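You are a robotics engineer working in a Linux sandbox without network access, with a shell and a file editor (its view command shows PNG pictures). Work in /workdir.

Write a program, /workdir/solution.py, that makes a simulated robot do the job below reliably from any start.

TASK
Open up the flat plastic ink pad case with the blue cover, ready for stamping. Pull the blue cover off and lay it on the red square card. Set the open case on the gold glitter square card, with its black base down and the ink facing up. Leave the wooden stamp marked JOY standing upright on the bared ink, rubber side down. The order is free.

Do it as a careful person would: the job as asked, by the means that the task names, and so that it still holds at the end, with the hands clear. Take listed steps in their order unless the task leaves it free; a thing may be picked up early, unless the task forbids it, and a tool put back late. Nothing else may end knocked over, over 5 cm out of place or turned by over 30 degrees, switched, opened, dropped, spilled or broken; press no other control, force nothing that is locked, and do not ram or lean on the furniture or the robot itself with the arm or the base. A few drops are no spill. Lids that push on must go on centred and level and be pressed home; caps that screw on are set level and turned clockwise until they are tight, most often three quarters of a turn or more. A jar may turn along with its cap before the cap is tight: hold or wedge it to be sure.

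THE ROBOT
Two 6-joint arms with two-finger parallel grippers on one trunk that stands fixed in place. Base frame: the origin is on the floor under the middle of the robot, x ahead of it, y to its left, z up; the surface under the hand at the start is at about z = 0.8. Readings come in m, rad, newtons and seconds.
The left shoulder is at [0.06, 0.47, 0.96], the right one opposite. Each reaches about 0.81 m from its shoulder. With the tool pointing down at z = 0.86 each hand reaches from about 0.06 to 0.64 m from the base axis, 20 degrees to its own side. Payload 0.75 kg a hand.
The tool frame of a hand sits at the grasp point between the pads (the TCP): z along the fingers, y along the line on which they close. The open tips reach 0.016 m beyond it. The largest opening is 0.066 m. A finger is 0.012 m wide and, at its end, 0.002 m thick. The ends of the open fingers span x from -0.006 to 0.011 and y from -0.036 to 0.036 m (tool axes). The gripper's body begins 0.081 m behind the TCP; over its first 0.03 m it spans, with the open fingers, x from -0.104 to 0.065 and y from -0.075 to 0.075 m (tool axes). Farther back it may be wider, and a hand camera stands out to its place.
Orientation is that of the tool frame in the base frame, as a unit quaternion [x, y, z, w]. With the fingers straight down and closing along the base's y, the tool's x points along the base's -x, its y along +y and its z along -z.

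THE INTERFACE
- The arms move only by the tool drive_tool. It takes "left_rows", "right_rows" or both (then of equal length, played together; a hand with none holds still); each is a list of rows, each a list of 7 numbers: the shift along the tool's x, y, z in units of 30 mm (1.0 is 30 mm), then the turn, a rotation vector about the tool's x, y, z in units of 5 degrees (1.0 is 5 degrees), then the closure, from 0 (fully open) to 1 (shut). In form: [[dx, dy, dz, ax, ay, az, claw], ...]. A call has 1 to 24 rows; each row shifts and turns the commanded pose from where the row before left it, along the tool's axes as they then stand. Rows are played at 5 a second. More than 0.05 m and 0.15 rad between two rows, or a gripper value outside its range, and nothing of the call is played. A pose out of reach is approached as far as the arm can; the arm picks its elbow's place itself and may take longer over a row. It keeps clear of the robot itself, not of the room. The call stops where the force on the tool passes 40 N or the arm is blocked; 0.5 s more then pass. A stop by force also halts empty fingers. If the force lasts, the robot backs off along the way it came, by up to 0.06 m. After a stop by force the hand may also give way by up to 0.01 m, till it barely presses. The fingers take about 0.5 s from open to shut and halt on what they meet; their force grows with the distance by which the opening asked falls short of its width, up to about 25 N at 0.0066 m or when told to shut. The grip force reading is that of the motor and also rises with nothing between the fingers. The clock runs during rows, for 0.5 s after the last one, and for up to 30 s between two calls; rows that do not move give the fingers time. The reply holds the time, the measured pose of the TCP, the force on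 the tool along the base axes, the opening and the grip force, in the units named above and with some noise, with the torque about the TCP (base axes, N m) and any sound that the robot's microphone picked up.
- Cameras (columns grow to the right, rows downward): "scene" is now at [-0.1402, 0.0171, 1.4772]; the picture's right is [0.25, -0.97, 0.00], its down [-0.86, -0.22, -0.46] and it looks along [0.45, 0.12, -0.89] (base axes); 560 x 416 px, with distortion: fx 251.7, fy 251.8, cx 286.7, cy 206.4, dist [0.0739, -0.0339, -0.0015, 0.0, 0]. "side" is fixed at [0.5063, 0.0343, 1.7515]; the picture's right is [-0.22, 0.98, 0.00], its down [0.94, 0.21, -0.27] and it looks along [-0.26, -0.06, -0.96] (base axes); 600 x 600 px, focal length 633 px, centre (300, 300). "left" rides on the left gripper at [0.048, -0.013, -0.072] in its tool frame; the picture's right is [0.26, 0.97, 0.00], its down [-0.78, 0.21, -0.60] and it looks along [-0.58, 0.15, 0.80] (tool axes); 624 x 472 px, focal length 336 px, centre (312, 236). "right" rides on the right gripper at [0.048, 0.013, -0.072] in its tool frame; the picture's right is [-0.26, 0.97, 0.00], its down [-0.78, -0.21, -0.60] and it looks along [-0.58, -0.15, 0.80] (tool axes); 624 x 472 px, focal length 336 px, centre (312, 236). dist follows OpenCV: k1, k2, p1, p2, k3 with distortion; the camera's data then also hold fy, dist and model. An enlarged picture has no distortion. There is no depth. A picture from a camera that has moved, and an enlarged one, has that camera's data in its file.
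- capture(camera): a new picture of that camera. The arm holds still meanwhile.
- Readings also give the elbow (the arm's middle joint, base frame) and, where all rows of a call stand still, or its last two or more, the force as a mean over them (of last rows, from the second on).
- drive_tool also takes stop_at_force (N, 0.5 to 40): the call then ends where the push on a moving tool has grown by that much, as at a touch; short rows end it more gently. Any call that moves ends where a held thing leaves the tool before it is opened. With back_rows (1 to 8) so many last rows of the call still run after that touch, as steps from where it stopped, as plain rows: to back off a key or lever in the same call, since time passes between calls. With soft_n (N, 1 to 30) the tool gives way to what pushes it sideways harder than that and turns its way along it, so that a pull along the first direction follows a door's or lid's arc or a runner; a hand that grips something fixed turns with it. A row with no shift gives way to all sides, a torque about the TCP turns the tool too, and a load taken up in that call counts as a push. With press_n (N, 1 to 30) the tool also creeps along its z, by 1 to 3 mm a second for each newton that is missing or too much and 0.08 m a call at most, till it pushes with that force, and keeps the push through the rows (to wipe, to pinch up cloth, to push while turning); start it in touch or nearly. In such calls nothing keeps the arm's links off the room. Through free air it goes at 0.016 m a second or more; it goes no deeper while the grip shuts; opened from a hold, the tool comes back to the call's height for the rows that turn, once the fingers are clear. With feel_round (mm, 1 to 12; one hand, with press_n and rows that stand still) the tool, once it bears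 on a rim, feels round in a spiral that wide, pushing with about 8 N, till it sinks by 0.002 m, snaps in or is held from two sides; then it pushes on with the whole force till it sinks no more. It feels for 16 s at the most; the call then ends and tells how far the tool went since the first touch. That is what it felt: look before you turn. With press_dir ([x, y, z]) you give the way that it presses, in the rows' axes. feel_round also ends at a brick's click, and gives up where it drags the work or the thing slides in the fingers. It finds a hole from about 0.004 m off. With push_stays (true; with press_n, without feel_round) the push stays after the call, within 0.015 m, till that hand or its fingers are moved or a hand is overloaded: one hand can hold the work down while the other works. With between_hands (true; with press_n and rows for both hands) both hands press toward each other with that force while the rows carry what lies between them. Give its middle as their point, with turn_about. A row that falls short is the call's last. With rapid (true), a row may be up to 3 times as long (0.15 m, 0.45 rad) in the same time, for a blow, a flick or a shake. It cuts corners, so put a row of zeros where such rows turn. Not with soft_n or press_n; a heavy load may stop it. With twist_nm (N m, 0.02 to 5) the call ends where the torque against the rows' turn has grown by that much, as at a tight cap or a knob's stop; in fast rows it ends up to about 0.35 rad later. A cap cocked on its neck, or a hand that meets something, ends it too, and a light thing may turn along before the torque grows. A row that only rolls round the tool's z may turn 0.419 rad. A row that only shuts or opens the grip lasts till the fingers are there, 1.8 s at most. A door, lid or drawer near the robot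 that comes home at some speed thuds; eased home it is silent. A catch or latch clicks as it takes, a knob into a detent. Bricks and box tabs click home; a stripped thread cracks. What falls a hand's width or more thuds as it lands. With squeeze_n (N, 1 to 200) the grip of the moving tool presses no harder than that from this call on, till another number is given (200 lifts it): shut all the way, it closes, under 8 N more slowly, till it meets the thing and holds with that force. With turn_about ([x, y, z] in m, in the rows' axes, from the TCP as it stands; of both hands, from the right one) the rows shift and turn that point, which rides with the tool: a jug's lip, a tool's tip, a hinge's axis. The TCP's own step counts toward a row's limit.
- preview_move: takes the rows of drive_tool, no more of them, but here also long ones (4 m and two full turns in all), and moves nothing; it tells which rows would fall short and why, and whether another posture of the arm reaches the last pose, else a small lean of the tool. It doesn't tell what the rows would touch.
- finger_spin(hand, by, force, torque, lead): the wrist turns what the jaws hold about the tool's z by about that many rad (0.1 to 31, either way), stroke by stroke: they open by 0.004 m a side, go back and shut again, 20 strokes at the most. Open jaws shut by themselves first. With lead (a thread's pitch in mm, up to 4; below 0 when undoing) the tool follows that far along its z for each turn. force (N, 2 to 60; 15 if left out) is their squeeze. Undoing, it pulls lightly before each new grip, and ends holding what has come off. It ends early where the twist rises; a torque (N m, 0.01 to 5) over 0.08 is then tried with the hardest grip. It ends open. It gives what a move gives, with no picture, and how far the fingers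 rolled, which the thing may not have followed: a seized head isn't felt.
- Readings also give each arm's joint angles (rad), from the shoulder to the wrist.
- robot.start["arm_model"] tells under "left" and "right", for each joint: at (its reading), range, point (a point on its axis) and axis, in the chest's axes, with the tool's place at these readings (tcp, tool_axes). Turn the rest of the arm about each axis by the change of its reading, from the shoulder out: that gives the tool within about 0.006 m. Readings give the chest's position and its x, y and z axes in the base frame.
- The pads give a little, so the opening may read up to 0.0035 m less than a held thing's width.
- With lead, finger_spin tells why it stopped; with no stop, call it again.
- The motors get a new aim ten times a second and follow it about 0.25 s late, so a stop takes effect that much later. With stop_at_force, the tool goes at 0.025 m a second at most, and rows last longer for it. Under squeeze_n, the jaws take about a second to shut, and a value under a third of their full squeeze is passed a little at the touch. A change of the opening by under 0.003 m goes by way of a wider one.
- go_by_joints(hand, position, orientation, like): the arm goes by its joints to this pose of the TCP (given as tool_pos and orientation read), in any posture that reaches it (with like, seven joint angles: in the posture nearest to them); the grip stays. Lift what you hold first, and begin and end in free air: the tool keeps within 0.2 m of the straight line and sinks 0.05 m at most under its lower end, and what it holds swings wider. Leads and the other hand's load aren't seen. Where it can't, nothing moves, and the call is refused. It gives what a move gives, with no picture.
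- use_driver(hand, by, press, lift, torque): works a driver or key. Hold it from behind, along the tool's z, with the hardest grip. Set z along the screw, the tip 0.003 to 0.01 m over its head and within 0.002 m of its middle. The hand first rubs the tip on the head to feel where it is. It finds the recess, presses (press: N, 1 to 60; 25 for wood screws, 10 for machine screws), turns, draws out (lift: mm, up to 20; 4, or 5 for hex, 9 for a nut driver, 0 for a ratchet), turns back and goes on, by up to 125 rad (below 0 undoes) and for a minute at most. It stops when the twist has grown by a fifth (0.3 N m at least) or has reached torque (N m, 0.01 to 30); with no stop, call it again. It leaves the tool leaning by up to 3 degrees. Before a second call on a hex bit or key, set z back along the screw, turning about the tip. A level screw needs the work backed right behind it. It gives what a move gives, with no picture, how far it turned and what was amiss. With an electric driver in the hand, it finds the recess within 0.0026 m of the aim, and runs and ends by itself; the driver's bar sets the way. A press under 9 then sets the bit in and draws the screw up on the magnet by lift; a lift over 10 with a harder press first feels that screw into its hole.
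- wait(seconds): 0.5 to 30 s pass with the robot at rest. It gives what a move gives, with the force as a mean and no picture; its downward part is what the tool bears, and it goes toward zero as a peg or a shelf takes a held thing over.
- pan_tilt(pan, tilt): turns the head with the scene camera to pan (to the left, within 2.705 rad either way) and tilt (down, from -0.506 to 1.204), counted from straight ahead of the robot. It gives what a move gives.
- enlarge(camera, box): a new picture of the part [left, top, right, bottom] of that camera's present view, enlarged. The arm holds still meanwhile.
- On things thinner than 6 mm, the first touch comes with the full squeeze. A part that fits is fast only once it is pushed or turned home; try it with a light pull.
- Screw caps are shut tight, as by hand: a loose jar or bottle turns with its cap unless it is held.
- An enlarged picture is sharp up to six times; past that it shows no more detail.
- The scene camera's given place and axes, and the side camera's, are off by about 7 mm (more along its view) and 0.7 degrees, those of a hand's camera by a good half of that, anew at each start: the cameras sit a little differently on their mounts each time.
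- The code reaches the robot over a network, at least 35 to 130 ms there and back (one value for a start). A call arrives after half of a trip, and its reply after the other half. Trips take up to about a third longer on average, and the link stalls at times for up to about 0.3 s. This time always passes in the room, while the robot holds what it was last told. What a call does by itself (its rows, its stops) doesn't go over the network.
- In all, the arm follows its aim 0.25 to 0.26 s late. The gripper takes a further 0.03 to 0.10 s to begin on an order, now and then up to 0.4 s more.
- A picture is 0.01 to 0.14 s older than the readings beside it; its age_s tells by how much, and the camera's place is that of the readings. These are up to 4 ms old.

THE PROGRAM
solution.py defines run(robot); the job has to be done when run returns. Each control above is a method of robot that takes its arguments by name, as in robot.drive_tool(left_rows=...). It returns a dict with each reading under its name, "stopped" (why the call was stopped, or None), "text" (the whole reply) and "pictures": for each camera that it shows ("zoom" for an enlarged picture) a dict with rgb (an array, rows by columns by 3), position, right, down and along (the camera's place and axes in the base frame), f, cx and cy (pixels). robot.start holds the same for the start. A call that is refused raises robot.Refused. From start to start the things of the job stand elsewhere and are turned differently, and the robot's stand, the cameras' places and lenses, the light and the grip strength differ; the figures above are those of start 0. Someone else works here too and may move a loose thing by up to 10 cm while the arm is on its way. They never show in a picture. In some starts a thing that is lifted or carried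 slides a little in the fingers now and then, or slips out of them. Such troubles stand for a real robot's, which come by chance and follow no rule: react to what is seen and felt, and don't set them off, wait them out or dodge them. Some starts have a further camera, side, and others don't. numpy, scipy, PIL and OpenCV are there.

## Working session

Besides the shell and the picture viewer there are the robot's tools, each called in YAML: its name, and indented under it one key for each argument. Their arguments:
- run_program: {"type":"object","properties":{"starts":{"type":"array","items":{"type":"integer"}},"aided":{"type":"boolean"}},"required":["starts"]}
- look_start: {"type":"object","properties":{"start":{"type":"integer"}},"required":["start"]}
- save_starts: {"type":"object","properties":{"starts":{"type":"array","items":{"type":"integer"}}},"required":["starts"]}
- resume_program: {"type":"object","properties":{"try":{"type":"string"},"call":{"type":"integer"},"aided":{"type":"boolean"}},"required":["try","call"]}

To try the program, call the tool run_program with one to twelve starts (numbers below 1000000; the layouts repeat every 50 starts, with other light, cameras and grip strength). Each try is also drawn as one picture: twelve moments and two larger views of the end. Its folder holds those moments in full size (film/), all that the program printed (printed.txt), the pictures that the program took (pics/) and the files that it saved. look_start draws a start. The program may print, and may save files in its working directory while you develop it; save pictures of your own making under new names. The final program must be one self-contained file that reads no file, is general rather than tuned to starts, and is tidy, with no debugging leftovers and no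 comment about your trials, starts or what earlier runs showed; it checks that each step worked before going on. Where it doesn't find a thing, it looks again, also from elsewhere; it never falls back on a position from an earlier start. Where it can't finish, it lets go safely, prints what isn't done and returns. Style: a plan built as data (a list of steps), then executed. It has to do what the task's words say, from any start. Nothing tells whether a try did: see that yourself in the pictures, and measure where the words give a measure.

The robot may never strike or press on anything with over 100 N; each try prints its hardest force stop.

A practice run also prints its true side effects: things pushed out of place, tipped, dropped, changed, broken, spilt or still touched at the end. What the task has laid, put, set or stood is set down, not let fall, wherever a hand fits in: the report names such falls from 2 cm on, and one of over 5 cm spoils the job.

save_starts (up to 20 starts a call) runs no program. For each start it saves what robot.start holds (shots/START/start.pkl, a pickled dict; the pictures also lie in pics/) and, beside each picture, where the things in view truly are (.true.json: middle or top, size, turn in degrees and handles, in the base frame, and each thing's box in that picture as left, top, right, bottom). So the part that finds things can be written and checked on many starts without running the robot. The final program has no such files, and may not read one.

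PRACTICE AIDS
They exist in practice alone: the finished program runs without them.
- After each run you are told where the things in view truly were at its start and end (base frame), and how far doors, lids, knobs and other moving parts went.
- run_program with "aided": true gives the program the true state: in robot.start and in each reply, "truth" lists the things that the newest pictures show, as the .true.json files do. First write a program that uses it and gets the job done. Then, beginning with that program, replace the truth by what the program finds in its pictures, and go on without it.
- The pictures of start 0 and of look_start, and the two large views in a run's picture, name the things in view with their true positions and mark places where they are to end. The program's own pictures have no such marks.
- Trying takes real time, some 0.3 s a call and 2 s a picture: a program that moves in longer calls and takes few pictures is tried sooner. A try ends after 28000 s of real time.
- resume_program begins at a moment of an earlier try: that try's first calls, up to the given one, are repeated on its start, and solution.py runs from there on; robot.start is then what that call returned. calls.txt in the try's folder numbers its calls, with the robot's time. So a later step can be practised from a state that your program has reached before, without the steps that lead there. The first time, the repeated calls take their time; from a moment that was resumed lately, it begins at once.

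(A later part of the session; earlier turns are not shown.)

```bash
cd /workdir; cat dev/p4_job.py
```

```text
# ---------------------------------------------------------------- handling

@dataclass(frozen=True)
class Grip:
    """A hold across a thing's width, with the camera's side of the hand towards the thing's x."""
    back: float           # how far the fingertips stand back from the thing's middle
    height: float         # of the fingertips above the thing's underside
    play: float           # by how much that height may be missed
    lean: float
    squeeze: float        # newtons

    @property
    def pose(self):
        axes = hand_axes(0.0, self.lean)
        return Pose(np.array([-self.back, 0.0, self.height]) - axes @ TIP, axes)


BY_TOUCH = -0.004         # a height that the fingertips never get to: they stop on the table

# The holding fingers can't help pinching the cover too, so they squeeze lightly.
HOLD_BASE = Grip(0.009, BY_TOUCH, 0.011, 33 * DEG, 6.5)
PULL_COVER = Grip(0.017, 0.0105, 0.002, 35 * DEG, 25.0)
BEFORE_ROLL = Grip(0.003, 0.013, 0.006, 35 * DEG, 14.0)
AFTER_ROLL = replace(BEFORE_ROLL, height=0.034, lean=-39 * DEG)
CARRY_GRIPS = {thing: [Grip(0.002, height, play, lean * DEG, 18.0) for lean in (20, 32)]
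               for things, height, play in (((CASE, COVER), 0.004, 0.003), ((PAD,), BY_TOUCH, 0.011),
                                            (STAMPS, 0.007, 0.006)) for thing in things}
TOUCH = 13.0              # an upward force, in newtons, that is more than the joints' friction
CARRY_HEIGHT = 0.036      # just enough for a load to clear the case even if it slides down in the fingers
LOOK_HEIGHT = 0.07        # of the fingertips at a first look
OVERSHOOT = 0.065         # a load this far past its target lets the hand's camera see most of the target
PARKS = {"left": Pose(np.array([0.39, 0.33, 1.03]), hand_axes(-90 * DEG, 30 * DEG)),
         "right": Pose(np.array([0.39, -0.33, 1.03]), hand_axes(90 * DEG, 30 * DEG))}
TILES = [(0.39, y) for y in (-0.27, 0.03, 0.33)]
LEFT_TILES = list(product((0.28, 0.55), (0.14, 0.44)))
RIGHT_TILES = [(x, -y) for x, y in LEFT_TILES]
SPARE_SPOTS = [level(xy, 90 * DEG) for xy in product(np.arange(0.30, 0.41, 0.02), np.arange(-0.08, 0.13, 0.02))]


class Bench:
    """The robot at its table, and where its head camera last saw the things."""

    def __init__(self, robot):
        self.robot = robot
        self.left, self.right = self.arms = [Arm(robot.start, side) for side in ("left", "right")]
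        self.seen = {}
        self.last = {}                    # where each thing was last seen or put
        self.bias = np.zeros(3)           # from the head camera's places to the hands'

    # ------------------------------------------------------------ moving

    def drive(self, arm, commands, **options):
        """Take an arm through these commanded joint angles, and notice a stop or a lost load."""
        plan, cut_short = arm.rows_for(commands), False
        for first in range(0, len(plan), MOST_ROWS):
            rows, aims, aim_qs = zip(*plan[first:first + MOST_ROWS])
            try:
                reply = self.robot.drive_tool(**{arm.side + "_rows": list(rows)}, **options)
            except self.robot.Refused as refusal:
                raise Trouble(str(refusal)) from refusal
            arm.aim, arm.aim_q = aims[-1], aim_qs[-1]
            troubles = [reply["stopped"]] if reply["stopped"] else []
            for each in self.arms:
                each.read(reply)
                if reply["stopped"]:
                    each.assume_command(0.0)
                if each.load and each.opening < each.load.size[1] - 0.008:
                    troubles.append(f"the {each.load.name} has left the {each.side} hand")
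                    each.load = None
            if troubles:
                raise Trouble("; ".join(troubles))
            cut_short |= "out of reach" in reply["text"]
        if cut_short:
            arm.assume_command(np.clip(arm.aim_q - arm.q, *arm.lead))

    def move(self, arm, goal, stride=0.025):
        way = arm.route(goal, arm.q, stride)
        if way is None:
            raise Trouble(f"the {arm.side} hand can't get to {np.round(goal.p, 2)}")
        long = np.linalg.norm(goal.p - arm.tool.p) > 0.018
        self.drive(arm, arm.commands_along(way))
        if long:
            arm.learn_lead(way)

    def nudge(self, arm, shift):
        jacobian = arm.forward(arm.aim_q)[1]
        self.drive(arm, [arm.aim_q + np.linalg.solve(jacobian, np.r_[shift, 0, 0, 0])])

    def relax(self, arm):
        """Stop pressing: command the joints to stay just where they are."""
        self.drive(arm, [arm.q + arm.lead.mean(axis=0)])

    def creep(self, arm, place, within):
        """Nudge the hand down to a place; True if it touches something first and stops following."""
        lost = 0.0
        for _ in range(24):
            miss, height = place - arm.tool.p, arm.tool.p[2]
            if miss[2] > -within:
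                break
            step = np.clip(miss * (0.5 * (lost < MM), 0.5 * (lost < MM), 1), -0.0025, 0.0025)
            if arm.aim.p[2] > height - 0.003:         # the joints' slack is yet to be taken up
                self.move(arm, arm.tool.shifted(step))
            else:
                self.nudge(arm, step)
            missed = arm.tool.p[2] - height - step[2]
            lost = lost + missed if missed > -0.4 * step[2] else 0.0
            if lost > 0.0045 or lost > 0 and arm.push > TOUCH:
                return True
        return False

    def settle(self, arm, goal, within):
        """Come onto a pose from above, so that friction acts the same way throughout; True at a touch."""
        for _ in range(3):
            miss = goal.p - arm.tool.p
            twist = np.linalg.norm(rotation_vector(goal.R.T @ arm.tool.R))
            if miss[2] > within:
                self.move(arm, goal.shifted(UP * 0.009), 0.012)
            elif miss[2] < -0.009 or np.linalg.norm(miss[:2]) > 0.004 or twist > 2 * DEG:
                self.move(arm, goal.shifted(UP * 0.004), 0.012)
        return self.creep(arm, goal.p, within)

    def set_fingers(self, arm, opening, **options):
        arm.claw = 1 - min(opening / FULL_OPENING, 1)
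        self.drive(arm, [arm.aim_q] * 3, **options)

    def release(self, arm):
        width, arm.load = arm.load.size[1] if arm.load else FULL_OPENING, None
        self.relax(arm)
        self.set_fingers(arm, width + 0.018)

    def withdraw(self, arm):
        """Take the empty hand up and back from where it worked, and park it."""
        if arm.claw == 1:
            self.release(arm)
        if arm.tool.p[2] < TABLE + 0.1:
            back = UP * 0.035 - arm.tool.R[:, 2] * 0.04
            if arm.route(arm.tool.shifted(back), arm.q) is not None:
                self.move(arm, arm.tool.shifted(back), 0.015)
            else:                                     # the wrist is at a limit: go by shoulder and elbow alone
                turns = np.linalg.solve(arm.forward(arm.q)[1][:3, :3], back)
                self.drive(arm, arm.commands_along([arm.q, arm.q + np.r_[turns, 0, 0, 0]]))
        arm.claw = 0.0
        if np.linalg.norm(arm.tool.p - PARKS[arm.side].p) > 0.03:
            self.move(arm, PARKS[arm.side], 0.03)

    def let_go(self):
        """Set down whatever is held, best where it came from, and park both hands."""
        for arm in sorted(self.arms, key=lambda arm: (arm.load is not None, arm is self.right)):
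            with suppress(Trouble):
                if arm.load and arm.origin:
                    self.put(arm, arm.origin)
            with suppress(Trouble):
                if arm.load:
                    self.creep(arm, arm.tool.p - UP * 0.06, MM)
            for _ in range(2):
                with suppress(Trouble):
                    self.withdraw(arm)

    # ------------------------------------------------------------ looking

    def picture(self, camera):
        return View.of(self.robot.capture(camera=camera)["pictures"][camera])

    def calibrate(self, arm):
        """Park a hand, and find its fingers in its own camera, which sits a little askew on its mount."""
        looks = [(self.picture(arm.side), arm.tool)]
        with suppress(Trouble):
            self.withdraw(arm)
        looks.append((self.picture(arm.side), arm.tool))
        fits = [(tool, *locate_fingers(view, tool, arm.opening, arm is self.right)) for view, tool in looks]
        offsets = [(tool.inverse() @ fit).p for tool, fit, share in fits if share > 0.7]
        if offsets:
            arm.fingers = np.mean(offsets, axis=0)

    def head_views(self, tiles, pan, tilt):
        self.robot.pan_tilt(pan=pan, tilt=tilt)
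        whole, views = self.picture("scene"), []
        for x, y in tiles:
            corners = whole.pixels(np.array(list(product((x - 0.2, x + 0.2), (y - 0.2, y + 0.2), [TABLE]))))
            corners = np.clip(corners, 0, whole.rgb.shape[1::-1]).astype(int)
            box = np.r_[corners.min(axis=0), corners.max(axis=0)].tolist()
            views.append((View.of(self.robot.enlarge(camera="scene", box=box)["pictures"]["zoom"]), (x, y), 0.18))
        return views

    def hand_views(self):
        """The table from above, by each empty hand in turn, in the head camera's terms."""
        views = []
        for arm, (x, y) in product(self.arms, TILES):
            if not any(each.load for each in self.arms) and y * PARKS[arm.side].p[1] > -0.02:
                with suppress(Trouble):
                    self.move(arm, replace(PARKS[arm.side], p=np.array([x, 0.8 * y, 1.03])))
                    view = arm.corrected(self.picture(arm.side))
                    views.append((replace(view, camera=view.camera.shifted(-self.bias)), (x, y), 0.24))
                self.let_go()
        return views

    def survey(self):
        """Find all things; while one is missing, look farther round and then from the hands."""
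        views = []
        for look in (lambda: self.head_views(TILES, 0.0, 0.9),
                     lambda: self.head_views(LEFT_TILES, 0.4, 1.0) + self.head_views(RIGHT_TILES, -0.4, 1.0),
                     self.hand_views):
            views += look()
            self.seen = overview(views, self.last)
            found = self.seen.keys()
            if found >= {RED, GOLD} and found & set(STAMPS) and (CASE in found or found >= {PAD, COVER}):
                break
        self.last |= self.seen

    def where(self, thing):
        if thing not in self.seen:
            raise Trouble(f"the {thing.name} is not in sight")
        return self.seen[thing].shifted(self.bias)

    def sight(self, arm, thing, guess, slack=ANYHOW, near=False):
        """A thing's pose as this hand's camera sees it, facing the same way as the guess."""
        view = arm.corrected(self.picture(arm.side))
        if arm.load not in (None, thing):
            view = view.without(arm.load, arm.tool @ arm.held)
        pose, share = refine(view, thing, guess, slack) if near else (None, 0.0)
        if share < 0.7:
            pose = locate(view, thing, guess.p, 0.12, guess.p[2], guess, slack)[1] or (pose if share > 0.5 else None)
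        if pose is None or pose.p[2] < TABLE - 0.022:
            raise NotSeen(f"the {arm.side} hand does not see the {thing.name}")
        return pose.turned(round((guess.yaw - pose.yaw) / thing.symmetry) * thing.symmetry)

    def take_bearings(self, arm, thing, pose, turn=0.0):
        """Learn from a thing at rest how the arm's readings are off; returns the thing's pose then."""
        pose = arm.straighten(pose, about_up(pose.yaw + turn))
        arm.floor = thing.lowest(pose) - (self.seen[thing].p[2] - TABLE)
        return pose

    # ------------------------------------------------------------ gripping and placing

    def look_down(self, arm, thing, guess, grip):
        """Sight a thing from above its grip or, as glare or a finger may hide it there, from nearby."""
        for forward, higher in ((0.0, 0.0), (-0.04, 0.04), (0.04, 0.04)):
            with suppress(NotSeen):
                self.move(arm, (ahead(guess, forward) @ grip.pose).shifted(UP * (LOOK_HEIGHT + higher - grip.height)))
                return self.sight(arm, thing, guess)
        raise NotSeen(f"the {arm.side} hand does not find the {thing.name}")

    def hover(self, arm, thing, pose, grip):
        """Take a first look at a thing from above its grip, and follow it if it has been moved."""
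        noted = self.seen[thing]
        for _ in range(3):
            guess, pose = pose, self.look_down(arm, thing, pose, grip)
            if apart(pose, guess) < 0.03:
                break
            pose = at_height(pose, guess.p[2])
        if apart(pose, noted) > 0.045:
            return self.take_bearings(arm, thing, pose)
        pose = self.take_bearings(arm, thing, pose, wrap(noted.yaw - pose.yaw, thing.symmetry))
        self.bias = (pose.p - noted.p) * (1, 1, 0)
        return pose

    def take(self, arm, thing, pose, grip):
        """Steer the fingers round a thing by the hand's camera and shut them; returns the thing's pose."""
        arm.claw = 1 - min((thing.size[1] + 0.018) / FULL_OPENING, 1)
        clear = height = thing.size[2] - grip.height + 0.008
        for _ in range(6):
            if self.settle(arm, upright(pose @ grip.pose.shifted(UP * height)), 0.002 if height else MM):
                self.relax(arm)
            guess, pose = pose, self.sight(arm, thing, pose, near=True)
            if apart(pose, guess) > 0.02:
                raise Trouble(f"the {thing.name} has been moved")
            pose = self.take_bearings(arm, thing, pose)
            hand, wanted = pose.inverse() @ arm.tool, pose.inverse() @ upright(pose @ grip.pose)
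            along, across, above = np.abs(hand.p - wanted.p - UP * height)
            if along > 0.007 or across > 0.005 or np.linalg.norm(rotation_vector(wanted.R.T @ hand.R)) > 5 * DEG:
                self.move(arm, arm.tool.shifted(pose.R[:, 2] * (clear - height + 0.003)))
                height = clear
            elif height:
                height = 0.0
            elif above < grip.play:
                break
        else:
            raise Trouble(f"the {arm.side} hand does not come to rest at the {thing.name}")
        self.set_fingers(arm, 0.0, squeeze_n=grip.squeeze)
        if arm.opening > thing.size[1] + 0.002:       # the fingertips may be dragging on the table
            self.move(arm, arm.tool.shifted(UP * MM))
            self.set_fingers(arm, 0.0)
        if abs(arm.opening - thing.size[1]) > 0.005:
            raise Trouble(f"the {arm.side} hand has not got the {thing.name}")
        arm.load, arm.held, arm.origin = thing, arm.tool.inverse() @ pose, None
        return pose

    def check_load(self, arm):
        """See how the load lies in the fingers: it may have slid."""
        expected = arm.tool @ arm.held
        for slide in (0.0, 0.009, 0.018):
            with suppress(NotSeen):
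                pose = self.sight(arm, arm.load, expected.shifted(-UP * slide), near=True)
                if apart(pose, expected) < 0.025 and abs(wrap(pose.yaw - expected.yaw)) < 35 * DEG:
                    arm.held = arm.tool.inverse() @ pose
                    return
        raise Trouble(f"the {arm.load.name} is slipping from the {arm.side} hand")

    def lift(self, arm):
        rise = arm.floor + CARRY_HEIGHT + 0.002 - (arm.tool @ arm.held).p[2]
        self.move(arm, arm.tool.shifted(UP * rise), 0.012)
        self.check_load(arm)

    def carry(self, arm, pose):
        goal = at_height(pose, arm.floor + CARRY_HEIGHT) @ arm.hold
        droop = arm.floor + CARRY_HEIGHT - arm.load.lowest(goal @ arm.held)
        self.move(arm, goal.shifted(UP * max(0.0, droop - 0.012)), 0.018)

    def aim_at(self, arm, target, pose):
        """Carry the load just past its target, which it would else hide, and measure the target there."""
        for _ in range(4):
            self.carry(arm, ahead(pose, OVERSHOOT))
            self.check_load(arm)
            guess, pose = pose, self.sight(arm, target, at_height(pose, arm.floor), LEVEL)
            if apart(pose, guess) < 0.008:
                return at_height(pose, arm.floor + target.size[2])
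        raise Trouble(f"the {target.name} can't be made out behind the {arm.load.name}")

    def put(self, arm, pose):
        """Carry the load to a pose, lower it till it rests and let it go."""
        self.carry(arm, pose)
        self.check_load(arm)
        goal, nose = pose @ arm.hold, np.array([arm.load.size[0] / 2, 0, 0])      # a tipped load lands on its nose
        goal = goal.shifted((pose.carry(nose) - (goal @ arm.held).carry(nose)) * (1, 1, 0))
        if not self.settle(arm, goal.shifted(UP * 0.004), 0.002):
            self.creep(arm, goal.p - UP * 0.02, MM)
        self.last[arm.load] = pose.shifted(-self.bias)
        self.release(arm)

    def fetch(self, thing, ends, overshoot):
        """Have a thing in the hand that best brings it to one of these ends; returns that arm and end."""
        def cost(arm, hold, end, *start):
            return arm.strain([station @ hold for station in (*start, ahead(end, overshoot), end)], per_turn=0.15)

        options = [(cost(arm, arm.hold, end), arm, None, None, end)
                   for arm in self.arms if arm.load is thing for end in ends]
        if not options:
            starts = [self.where(thing).turned(turn) for turn in (0, np.pi)]
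            options = [(cost(arm, grip.pose, end, start), arm, start, grip, end)
                       for arm, start, grip, end in product(self.arms, starts, CARRY_GRIPS[thing], ends)]
        strain, arm, start, grip, end = min(options, key=lambda option: option[0])
        if strain == np.inf:
            raise OutOfReach(f"no hand gets the {thing.name} to its place")
        if grip:
            self.let_go()
            arm.origin = self.take(arm, thing, self.hover(arm, thing, start, grip), grip)
            self.lift(arm)
        return arm, end

    def bring_to_middle(self, thing):
        """Set a thing down on a free spot that both hands reach."""
        def drawback(spot):
            crowding = sum(max(0.0, 0.11 - apart(spot, self.where(other))) for other in self.seen if other is not thing)
            return 10 * crowding + apart(spot, level((0.36, 0.03), 0))

        for spot in sorted(SPARE_SPOTS, key=drawback):
            with suppress(OutOfReach):
                if self.strain_of_opening(spot) < 1.4:
                    arm, end = self.fetch(thing, [spot, spot.turned(np.pi)], 0.0)
                    self.put(arm, at_height(end, arm.floor))
                    return self.withdraw(arm)
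        raise Trouble(f"no hand gets the {thing.name} to a spot that both hands reach")

    def stack(self, thing, target):
        """Set a thing on the middle of another, edges in line."""
        ends = [self.where(target).turned(turn) for turn in np.arange(0, 6, target.symmetry)]
        for other in (*STAMPS, PAD, COVER):
            covers = self.rests_on(other, target, 0.06) or other in STAMPS and self.rests_on(other, thing, 0.035)
            if covers and other not in (thing, target):
                return self.bring_to_middle(other)
        try:
            arm, end = self.fetch(thing, ends, OVERSHOOT)
        except OutOfReach:
            return self.bring_to_middle(thing)
        self.put(arm, self.aim_at(arm, target, end))
        self.withdraw(arm)

    def stand_up(self):
        """Grip a fallen stamp by its ends and give it a quarter roll."""
        thing = ON_SIDE if ON_SIDE in self.seen else ON_BACK
        start = self.where(thing)
        options = [(arm.strain([start @ BEFORE_ROLL.pose, start.turned(turn) @ AFTER_ROLL.pose]) + 0.2 * abs(turn),
                    arm, turn) for arm, turn in product(self.arms, np.arange(-180, 180, 30) * DEG)]
        strain, arm, turn = min(options, key=lambda option: option[0])
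        if strain == np.inf:
            return self.bring_to_middle(thing)
        pose = self.take(arm, thing, self.hover(arm, thing, start, BEFORE_ROLL), BEFORE_ROLL)
        self.move(arm, arm.tool.shifted(UP * 0.023), 0.012)
        self.move(arm, pose.turned(turn) @ AFTER_ROLL.pose, 0.015)
        self.creep(arm, arm.tool.p - UP * 0.045, MM)
        self.withdraw(arm)

    def rests_on(self, thing, target, within):
        return thing in self.seen and target in self.seen and apart(self.seen[thing], self.seen[target]) < within

    # ------------------------------------------------------------ opening the case

    def strain_of_opening(self, case):
        case = facing_left(case)
        return max(self.right.strain([case @ HOLD_BASE.pose]),
                   self.left.strain([case.turned(np.pi) @ PULL_COVER.pose]))

    def is_open(self):
        return CASE not in self.seen and PAD in self.last

    def case_in_reach(self):
        return self.is_open() or CASE in self.seen and self.strain_of_opening(self.where(CASE)) < 1.6

    def uncover(self):
        """The right hand holds the case down while the left one pulls the cover up."""
        left, right = self.arms
        case = self.hover(left, CASE, facing_left(self.where(CASE)).turned(np.pi), PULL_COVER)
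        self.move(left, ahead(case, -0.16).shifted(UP * 0.09) @ PULL_COVER.pose)
        base = self.hover(right, CASE, facing_left(self.where(CASE)), HOLD_BASE)
        if apart(base, case) > 0.04:
            raise Trouble("the closed case has been moved")
        self.take(right, CASE, base, HOLD_BASE)
        self.move(right, right.tool.shifted(UP * -0.005))
        self.move(left, ahead(case, -0.03).shifted(UP * 0.02) @ PULL_COVER.pose)
        case = self.take(left, CASE, case, PULL_COVER)
        gap = left.tool.p[2] - right.tool.p[2]
        self.move(left, left.tool.shifted(UP * 0.004))
        for _ in range(12):
            if left.tool.p[2] - right.tool.p[2] > gap + 0.014:
                break
            self.nudge(left, UP * 0.004)
        else:
            raise Trouble("the cover does not come off")
        self.last[PAD] = self.seen[PAD] = self.seen.pop(CASE)
        left.load, left.held = COVER, left.held @ Pose(UP * CASE.mark[2], np.eye(3))
        self.carry(left, ahead(case, -0.015))
        left.origin = ahead(case, -0.09)
        self.carry(left, left.origin)
        self.withdraw(right)
        self.check_load(left)


def facing_left(pose):
    return pose if np.sin(pose.yaw) > 0 else pose.turned(np.pi)


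# ---------------------------------------------------------------- the plan

@dataclass(frozen=True)
class Step:
    name: str
    do: Callable
    done: Callable


def stacking(name, thing, target, within):
    return Step(name, lambda bench: bench.stack(thing, target), lambda bench: bench.rests_on(thing, target, within))


PLAN = [
    Step("bring the closed case within reach of both hands",
         lambda bench: bench.bring_to_middle(CASE), Bench.case_in_reach),
    Step("pull the blue cover off", Bench.uncover, Bench.is_open),
    stacking("lay the cover on the red card", COVER, RED, within=0.012),
    stacking("set the open case on the gold card", PAD, GOLD, within=0.012),
    Step("stand the stamp up if it has fallen over",
         Bench.stand_up, lambda bench: not bench.seen.keys() & {ON_SIDE, ON_BACK}),
    stacking("stand the JOY stamp on the ink", STAMP, PAD, within=0.008),
]
TRIES = 10


def run(robot):
    bench = Bench(robot)
    for arm in bench.arms:
        bench.calibrate(arm)
    bench.survey()
    tries = dict.fromkeys(PLAN, 0)
    while step := next((step for step in PLAN if tries[step] < TRIES and not step.done(bench)), None):
        tries[step] += 1
        print(f"Step: {step.name}")
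        try:
            step.do(bench)
        except Trouble as trouble:
            print(f"Trouble: {trouble}")
            bench.let_go()
        if not any(arm.load for arm in bench.arms):
            bench.survey()
    bench.let_go()
    missing = [step.name for step in PLAN if not step.done(bench)]
    print("Not done: " + "; ".join(missing) if missing else "All done.")
```

resume_program:
  try: "041_start33"
  call: 80
  aided: true

```text
start 33: the program ran to its end; ended at 235 s after 112 calls; force stops 0; side effects: none; picture: runs/044_start33/film.png
truly, at the start (base frame, m): blue ink pad middle [0.47, 0.07, 0.807], turned -90.0 degrees; red square card middle [0.35, 0.239, 0.8], turned -129.0 degrees; gold glitter card middle [0.34, -0.097, 0.8], turned 15.0 degrees; joy stamp middle [0.411, -0.251, 0.813], turned 165.0 degrees; teal sparkle pen middle [0.527, -0.315, 0.806], turned 92.0 degrees; silver sparkle pen middle [0.564, -0.318, 0.806], turned 95.0 degrees; teal pen cap middle [0.529, -0.37, 0.806], turned 92.0 degrees; blue ink pad lid middle [0.47, 0.07, 0.812], turned -90.0 degrees; gold sparkle pen middle [0.601, -0.322, 0.806], turned 98.0 degrees; silver pen cap middle [0.569, -0.374, 0.806], turned 95.0 degrees; wax picker middle [0.635, -0.297, 0.804], turned -3.0 degrees; gold pen cap middle [0.608, -0.377, 0.806], turned 98.0 degrees; medium snowflake die middle [0.545, -0.475, 0.8], turned -90.0 degrees; small acrylic block middle [0.612, 0.042, 0.809], turned -75.0 degrees; fine-tip glue bottle middle [0.664, 0.022, 0.816], turned -5.0 degrees; medium silver snowflake middle [0.627, 0.052, 0.804], turned -88.0 degrees
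truly, at the end (base frame, m): blue ink pad middle [0.34, -0.094, 0.807], turned -75.0 degrees; red square card middle [0.347, 0.234, 0.8], turned -130.0 degrees; gold glitter card middle [0.34, -0.097, 0.8], turned 15.0 degrees; joy stamp middle [0.341, -0.092, 0.827], turned 106.0 degrees; blue ink pad lid middle [0.345, 0.238, 0.806], turned -129.0 degrees; teal sparkle pen middle [0.527, -0.315, 0.806], turned 92.0 degrees; teal pen cap middle [0.529, -0.37, 0.806], turned 92.0 degrees; silver sparkle pen middle [0.564, -0.318, 0.806], turned 95.0 degrees; large acrylic block middle [0.555, 0.325, 0.806], turned -82.0 degrees; silver pen cap middle [0.569, -0.374, 0.806], turned 95.0 degrees; gold sparkle pen middle [0.601, -0.322, 0.806], turned 98.0 degrees; medium snowflake die middle [0.545, -0.475, 0.8], turned -90.0 degrees; gold pen cap middle [0.608, -0.377, 0.806], turned 98.0 degrees; white background card middle [0.57, 0.45, 0.8], turned -94.0 degrees; wax picker middle [0.635, -0.297, 0.804], turned -3.0 degrees; cream note card middle [0.655, 0.325, 0.8], turned -87.0 degrees
primed lean 55.154241642615006
Step: lay the cover on the red card
Step: set the open case on the gold card
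Trouble: stopped in row 5 (right hand): the held thing left the tool; the commanded pose is now the measured one; the open case has left the right hand
Step: set the open case on the gold card
Step: stand the JOY stamp on the ink
All done.
RESULT blue ink pad lid [-2.  4.  6.] yaw 1 tilt 0
RESULT blue ink pad [0. 3. 7.] yaw 0 tilt 0
RESULT joy stamp [ 1.  2. 20.] yaw 1 tilt 0
```

resume_program:
  try: "041_start36"
  call: 81
  aided: true

```text
start 36: the program ran to its end; ended at 220 s after 87 calls; force stops 0; side effects: none; picture: runs/045_start36/film.png
truly, at the start (base frame, m): blue ink pad middle [0.42, 0.12, 0.807], turned -90.0 degrees; red square card middle [0.391, 0.329, 0.8], turned 58.0 degrees; gold glitter card middle [0.308, -0.032, 0.8], turned 146.0 degrees; joy stamp middle [0.395, 0.007, 0.813], turned 14.0 degrees; blue ink pad lid middle [0.42, 0.12, 0.812], turned -90.0 degrees; large acrylic block middle [0.505, 0.375, 0.806], turned -82.0 degrees; small acrylic block middle [0.562, 0.092, 0.809], turned -75.0 degrees; medium silver snowflake middle [0.577, 0.102, 0.804], turned -88.0 degrees; glue nozzle middle [0.617, 0.112, 0.816], turned -5.0 degrees; small silver snowflake middle [0.619, 0.133, 0.804], turned -67.0 degrees; teal sparkle pen middle [0.477, -0.265, 0.806], turned 92.0 degrees; fine-tip glue bottle middle [0.614, 0.072, 0.816], turned -5.0 degrees; white card panel middle [0.618, 0.095, 0.804], turned -129.0 degrees; grid paper pad middle [0.624, 0.089, 0.802], turned -90.0 degrees; cream note card middle [0.605, 0.375, 0.8], turned -87.0 degrees; silver sparkle pen middle [0.514, -0.268, 0.806], turned 95.0 degrees
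truly, at the end (base frame, m): blue ink pad middle [0.314, -0.039, 0.807], turned -34.0 degrees; red square card middle [0.386, 0.318, 0.8], turned 58.0 degrees; gold glitter card middle [0.307, -0.033, 0.8], turned 146.0 degrees; joy stamp middle [0.319, -0.039, 0.827], turned -33.0 degrees; blue ink pad lid middle [0.383, 0.323, 0.806], turned -123.0 degrees; teal pen cap middle [0.479, -0.32, 0.806], turned 92.0 degrees; teal sparkle pen middle [0.477, -0.265, 0.806], turned 92.0 degrees; silver pen cap middle [0.519, -0.324, 0.806], turned 95.0 degrees; large acrylic block middle [0.505, 0.375, 0.806], turned -82.0 degrees; silver sparkle pen middle [0.514, -0.268, 0.806], turned 95.0 degrees; medium snowflake die middle [0.495, -0.425, 0.8], turned -90.0 degrees; gold pen cap middle [0.558, -0.327, 0.806], turned 98.0 degrees; gold sparkle pen middle [0.551, -0.272, 0.806], turned 98.0 degrees; wax picker middle [0.585, -0.247, 0.804], turned -3.0 degrees; white background card middle [0.52, 0.5, 0.8], turned -94.0 degrees; cream note card middle [0.605, 0.375, 0.8], turned -87.0 degrees
truly, parts that move: die press crank turns from 0 (shut) to 1440 (open) degrees: 0 at the start, 0 to 0 on the way, 0 at the end
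primed lean 63.34688319385292
Step: lay the cover on the red card
Step: set the open case on the gold card
Step: stand the JOY stamp on the ink
All done.
RESULT blue ink pad lid [-3.  5.  6.] yaw -1 tilt 0
RESULT blue ink pad [ 7. -6.  7.] yaw 0 tilt 0
RESULT joy stamp [ 5.  0. 20.] yaw 1 tilt 0
```

```bash
cd /workdir; cat dev/p1_base.py dev/p3_arm.py
```

```text
"""Open the ink pad: cover onto the red card, open case onto the gold card, JOY stamp onto the ink.

The cover is a friction fit, so one hand holds the case down while the other pulls the cover off.
The head camera tells roughly where things are. Each hand then measures them with its own camera,
against its own fingertips, because the arms' readings are some millimetres and degrees off.
Lengths are in metres and angles in radians, in the base frame.
"""
from contextlib import suppress
from dataclasses import dataclass, replace
from itertools import product
from typing import Callable

import cv2
import numpy as np
from scipy.ndimage import map_coordinates
from scipy.spatial.transform import Rotation

TABLE = 0.8
UP = np.array([0.0, 0.0, 1.0])
DEG = np.pi / 180
MM = 0.001


@dataclass(frozen=True)
class Thing:
    """A loose thing. Its mark is the coloured part or the label by which the cameras know it."""
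    name: str
    look: str             # "cover", "ink", "red", "gold", "label", "foam" or "rubber"
    size: tuple           # length, width, height
    mark: tuple           # a slab: length, width, lower and upper height, corner radius
    foot: tuple = None    # a dark slab under the mark, if that has the sharper outline

    @property
    def symmetry(self):
        """The least turn after which it has the same outline."""
        return np.pi / 2 if self.size[0] == self.size[1] else np.pi

    def lowest(self, pose):
        """The height of its lowest corner."""
        return pose.p[2] - np.abs(pose.R[2, :2]) @ self.size[:2] / 2


CASE = Thing("closed case", "cover", (0.075, 0.052, 0.018), (0.075, 0.052, 0.007, 0.018, 0.003))
COVER = Thing("blue cover", "cover", (0.075, 0.052, 0.011), (0.075, 0.052, 0.0, 0.011, 0.003))
PAD = Thing("open case", "ink", (0.075, 0.052, 0.0135), (0.066, 0.043, 0.009, 0.0135, 0.002),
            foot=(0.075, 0.052, 0.0, 0.007, 0.002))
STAMP = Thing("JOY stamp", "label", (0.050, 0.030, 0.026), (0.0455, 0.0256, 0.026, 0.026, 0.0018))
RED = Thing("red card", "red", (0.08, 0.08, 0.0), (0.08, 0.08, 0.0, 0.0, 0.0))
GOLD = Thing("gold card", "gold", (0.08, 0.08, 0.0), (0.08, 0.08, 0.0, 0.0, 0.0))

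# The stamp once it has fallen over. A quarter roll towards x brings it nearer to standing.
ON_SIDE = Thing("stamp on its side", "foam", (0.026, 0.050, 0.030), (0.006, 0.051, 0.029, 0.029, 0.0))
ON_BACK = Thing("stamp on its back", "rubber", (0.030, 0.050, 0.026), (0.0265, 0.0465, 0.0255, 0.0255, 0.0))
STAMPS = (STAMP, ON_SIDE, ON_BACK)


class Trouble(Exception):
    """A step did not go as it should."""


class NotSeen(Trouble):
    """A hand's camera does not show a thing."""


class OutOfReach(Trouble):
    """No single hand can both take a thing and set it down where it belongs."""


# ---------------------------------------------------------------- geometry

def rotation(vector):
    return Rotation.from_rotvec(vector).as_matrix()


def rotation_vector(matrix):
    return Rotation.from_matrix(matrix).as_rotvec()


def squared(axes):
    """The rotation whose columns are nearest to these three axes."""
    return Rotation.from_matrix(np.transpose(axes)).as_matrix()


def about_up(angle):
    return rotation(UP * angle)


def wrap(angle, period=2 * np.pi):
    return (angle + period / 2) % period - period / 2


@dataclass(frozen=True)
class Pose:
    """A place and axes. Things have theirs in the middle of their underside, x along their length."""
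    p: np.ndarray
    R: np.ndarray

    def __matmul__(self, other):
        return Pose(self.p + self.R @ other.p, self.R @ other.R)

    def inverse(self):
        return Pose(-self.R.T @ self.p, self.R.T)

    def carry(self, points):
        return self.p + points @ self.R.T

    def shifted(self, by):
        return Pose(self.p + by, self.R)

    def turned(self, angle):
        return Pose(self.p, self.R @ about_up(angle))

    @property
    def yaw(self):
        return np.arctan2(self.R[1, 0], self.R[0, 0])


def level(xy, yaw, z=TABLE):
    return Pose(np.array([xy[0], xy[1], z]), about_up(yaw))


def ahead(pose, distance):
    return pose.shifted(pose.R[:, 0] * distance)


def at_height(pose, z):
    return level(pose.p, pose.yaw, z)


def apart(a, b):
    return np.linalg.norm(a.p[:2] - b.p[:2])




# ---------------------------------------------------------------- arms

JOINTS = [0, 1, 3, 4, 5, 6]                   # which of the seven readings are joints
MOST_ROWS = 24
FULL_OPENING = 0.066
TIP = np.array([-1.5, 0.0, 16.2]) * MM        # the lowest corner of a leaning finger, in tool axes
MOST_LEAN = 37 * DEG                          # any more, and the gripper's body comes near the table

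# A joint only follows once its command leads it by this much (falling, rising): friction and sag.
LEAD = np.array([[-3, -27, -7, -3, -4, -3], [3, 11, 8, 3, 4, 3]]) * 0.001


def hand_axes(heading, lean):
    """Fingers down, the camera's side towards heading, the wrist leaning back from there."""
    return about_up(heading) @ np.diag([1.0, -1.0, -1.0]) @ rotation([0, lean, 0])


def upright(tool):
    """A pose of the tool, turned about the fingertips as far as needed to keep within the most lean."""
    axes = tool.R @ rotation([0, min(0.0, MOST_LEAN - np.arctan2(tool.R[2, 0], -tool.R[2, 2])), 0])
    return Pose(tool.p + (tool.R - axes) @ TIP, axes)


class Arm:
    """An arm's kinematics, its last readings and its last command."""

    def __init__(self, start, side):
        model = start["arm_model"][side]
        chest = Pose(np.array(start["chest position"]), squared(start["chest axes"]))
        axes = np.array(model["axis"])[JOINTS] @ chest.R.T
        self.side = side
        self.axes = axes / np.linalg.norm(axes, axis=1, keepdims=True)
        self.points = chest.carry(np.array(model["point"])[JOINTS])
        self.limits = np.array(model["range"])[JOINTS].T
        self.model_q = np.array(model["at"])[JOINTS]
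        self.model_tool = chest @ Pose(np.array(model["tcp"]), squared(model["tool_axes"]))
        self.claw = 0.0
        self.lead = LEAD.copy()
        self.skew = np.eye(3)             # turns the tool's axes as they are read into the true ones
        self.fingers = np.zeros(3)        # how far off its reading the hand's camera sees the tool
        self.floor = TABLE                # the height at which this arm last met the table
        self.load = self.held = None      # the thing between the fingers, and its pose in tool axes
        self.origin = None                # where the load can be put back
        self.read(start)
        self.assume_command(0.0)

    def read(self, reply):
        self.reading = Pose(np.array(reply[self.side + "_tool_pos"]),
                            Rotation.from_quat(reply[self.side + "_orientation"]).as_matrix())
        self.opening = reply[self.side + "_opening"]
        self.push = reply[self.side + "_contact_force"][2]
        q = np.array(reply[self.side + "_joint angles"])[JOINTS]
        exact = self.solve(self.reading, q)
        self.q = q if exact is None else exact

    def assume_command(self, lead):
        """The robot has set the command itself: take it to lead the joints by this much."""
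        self.aim_q = self.q + lead
        self.aim = self.reading @ self.forward(self.q)[0].inverse() @ self.forward(self.aim_q)[0]

    @property
    def tool(self):
        return Pose(self.reading.p, self.skew @ self.reading.R)

    @property
    def hold(self):
        """The tool in the axes of its load at rest: a load that has tipped far tips back as it is set down."""
        return upright(self.held.inverse())

    def corrected(self, view):
        """A view of this hand's camera, placed so that it sees the fingers just where the tool is."""
        mount = (self.reading.inverse() @ view.camera).shifted(-self.fingers)
        return replace(view, camera=self.tool @ mount)

    def straighten(self, seen, axes):
        """Correct the tool's axes, given the true axes of a thing that it has seen; returns its pose then."""
        in_tool = self.tool.inverse() @ seen
        skew = axes @ seen.R.T @ self.skew
        if skew[2, 2] > np.cos(7 * DEG) and np.linalg.norm(rotation_vector(skew)) < 11 * DEG:
            self.skew = skew
        return self.tool @ in_tool

    def forward(self, q):
        """The tool's pose at these joint angles, and its Jacobian."""
        link, axes, points = Pose(np.zeros(3), np.eye(3)), [], []
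        for axis, point, turn in zip(self.axes, self.points, rotation(self.axes * (q - self.model_q)[:, None])):
            axes.append(link.R @ axis)
            points.append(link.carry(point))
            link = link @ Pose(point - turn @ point, turn)
        tool = link @ self.model_tool
        return tool, np.vstack([np.cross(axes, tool.p - points).T, np.transpose(axes)])

    def solve(self, goal, q):
        """Joint angles near q that put the tool at goal, or None."""
        for _ in range(12):
            tool, jacobian = self.forward(q)
            error = np.r_[goal.p - tool.p, rotation_vector(goal.R @ tool.R.T)]
            if np.abs(error).max() < 1e-5:
                return q
            step = np.linalg.solve(jacobian.T @ jacobian + 1e-6 * np.eye(6), jacobian.T @ error)
            q = np.clip(q + step / max(1.0, np.abs(step).max() / 0.3), *self.limits)
        return None

    def route(self, goal, q, stride=0.025):
        """Joint angles along a straight way from q to goal, turning whichever way the wrist can; or None."""
        start, goal = self.forward(q)[0], Pose(goal.p, self.skew.T @ goal.R)
        shorter = wrap(2 * np.arctan2(*Rotation.from_matrix(goal.R @ start.R.T).as_quat()[2:]))
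        for turn in (shorter, shorter - np.copysign(2 * np.pi, shorter)):
            bend = rotation_vector(start.R.T @ about_up(-turn) @ goal.R)
            length = max(np.linalg.norm(goal.p - start.p), (abs(turn) + np.linalg.norm(bend)) / 4)
            way = [q]
            for part in np.linspace(0, 1, int(length / stride) + 2)[1:]:
                axes = about_up(turn * part) @ start.R @ rotation(bend * part)
                way.append(self.solve(Pose(start.p + part * (goal.p - start.p), axes), way[-1]))
                if way[-1] is None:
                    break
            else:
                return np.array(way)
        return None

    def strain(self, goals, per_turn=0.0):
        """How near the joints come to their limits at a series of goals: about 1 at ease, inf out of reach.

        Each radian that the wrist rolls on the way adds per_turn.
        """
        q, worst, rolled = self.q, 0.0, 0.0
        for goal in goals:
            way = self.route(goal, q, stride=0.08)
            if way is None:
                return np.inf
            q, rolled = way[-1], rolled + abs(way[-1][5] - q[5])
            spare = min((q - self.limits[0]).min(), (self.limits[1] - q).min(), q[2] - 22 * DEG)
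            worst = max(worst, 1 + (15 * DEG / spare) ** 2 if spare > 8 * DEG else np.inf)
        return worst + per_turn * rolled

    def commands_along(self, way):
        """Commands that make the joints follow a way: each one leads its joint in the way it goes."""
        commands, last, lead = [], way[0], np.clip(self.aim_q - self.q, *self.lead)
        for q in way[1:]:
            moving = np.abs(q - last) > 0.001
            lead = np.where(moving, np.where(q > last, self.lead[1], self.lead[0]), lead)
            last = np.where(moving, q, last)
            commands.append(q + lead)
        return commands

    def learn_lead(self, way):
        """After a way through free air, each joint that was still moving lags by the lead that it needs."""
        going = way[-1] - way[-2]
        shown = np.array([going < -0.003, going > 0.003])
        self.lead += 0.5 * shown * (np.clip(self.aim_q - self.q, LEAD - 0.02, LEAD + 0.02) - self.lead)

    def rows_for(self, commands):
        """Rows for drive_tool that go through these commands, each with the command it leads to."""
        aim, aim_q, rows = self.aim, self.aim_q, []
        for q in commands:
            step = aim.inverse() @ self.forward(q)[0]
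            count = int(max(np.linalg.norm(step.p) / 0.045, np.linalg.norm(rotation_vector(step.R)) / 0.13)) + 1
            for aim_q in np.linspace(aim_q, q, count + 1)[1:]:
                before, aim = aim, self.forward(aim_q)[0]
                step = before.inverse() @ aim
                rows.append((np.r_[step.p / 0.03, rotation_vector(step.R) / (5 * DEG), self.claw].tolist(), aim, aim_q))
        return rows
```

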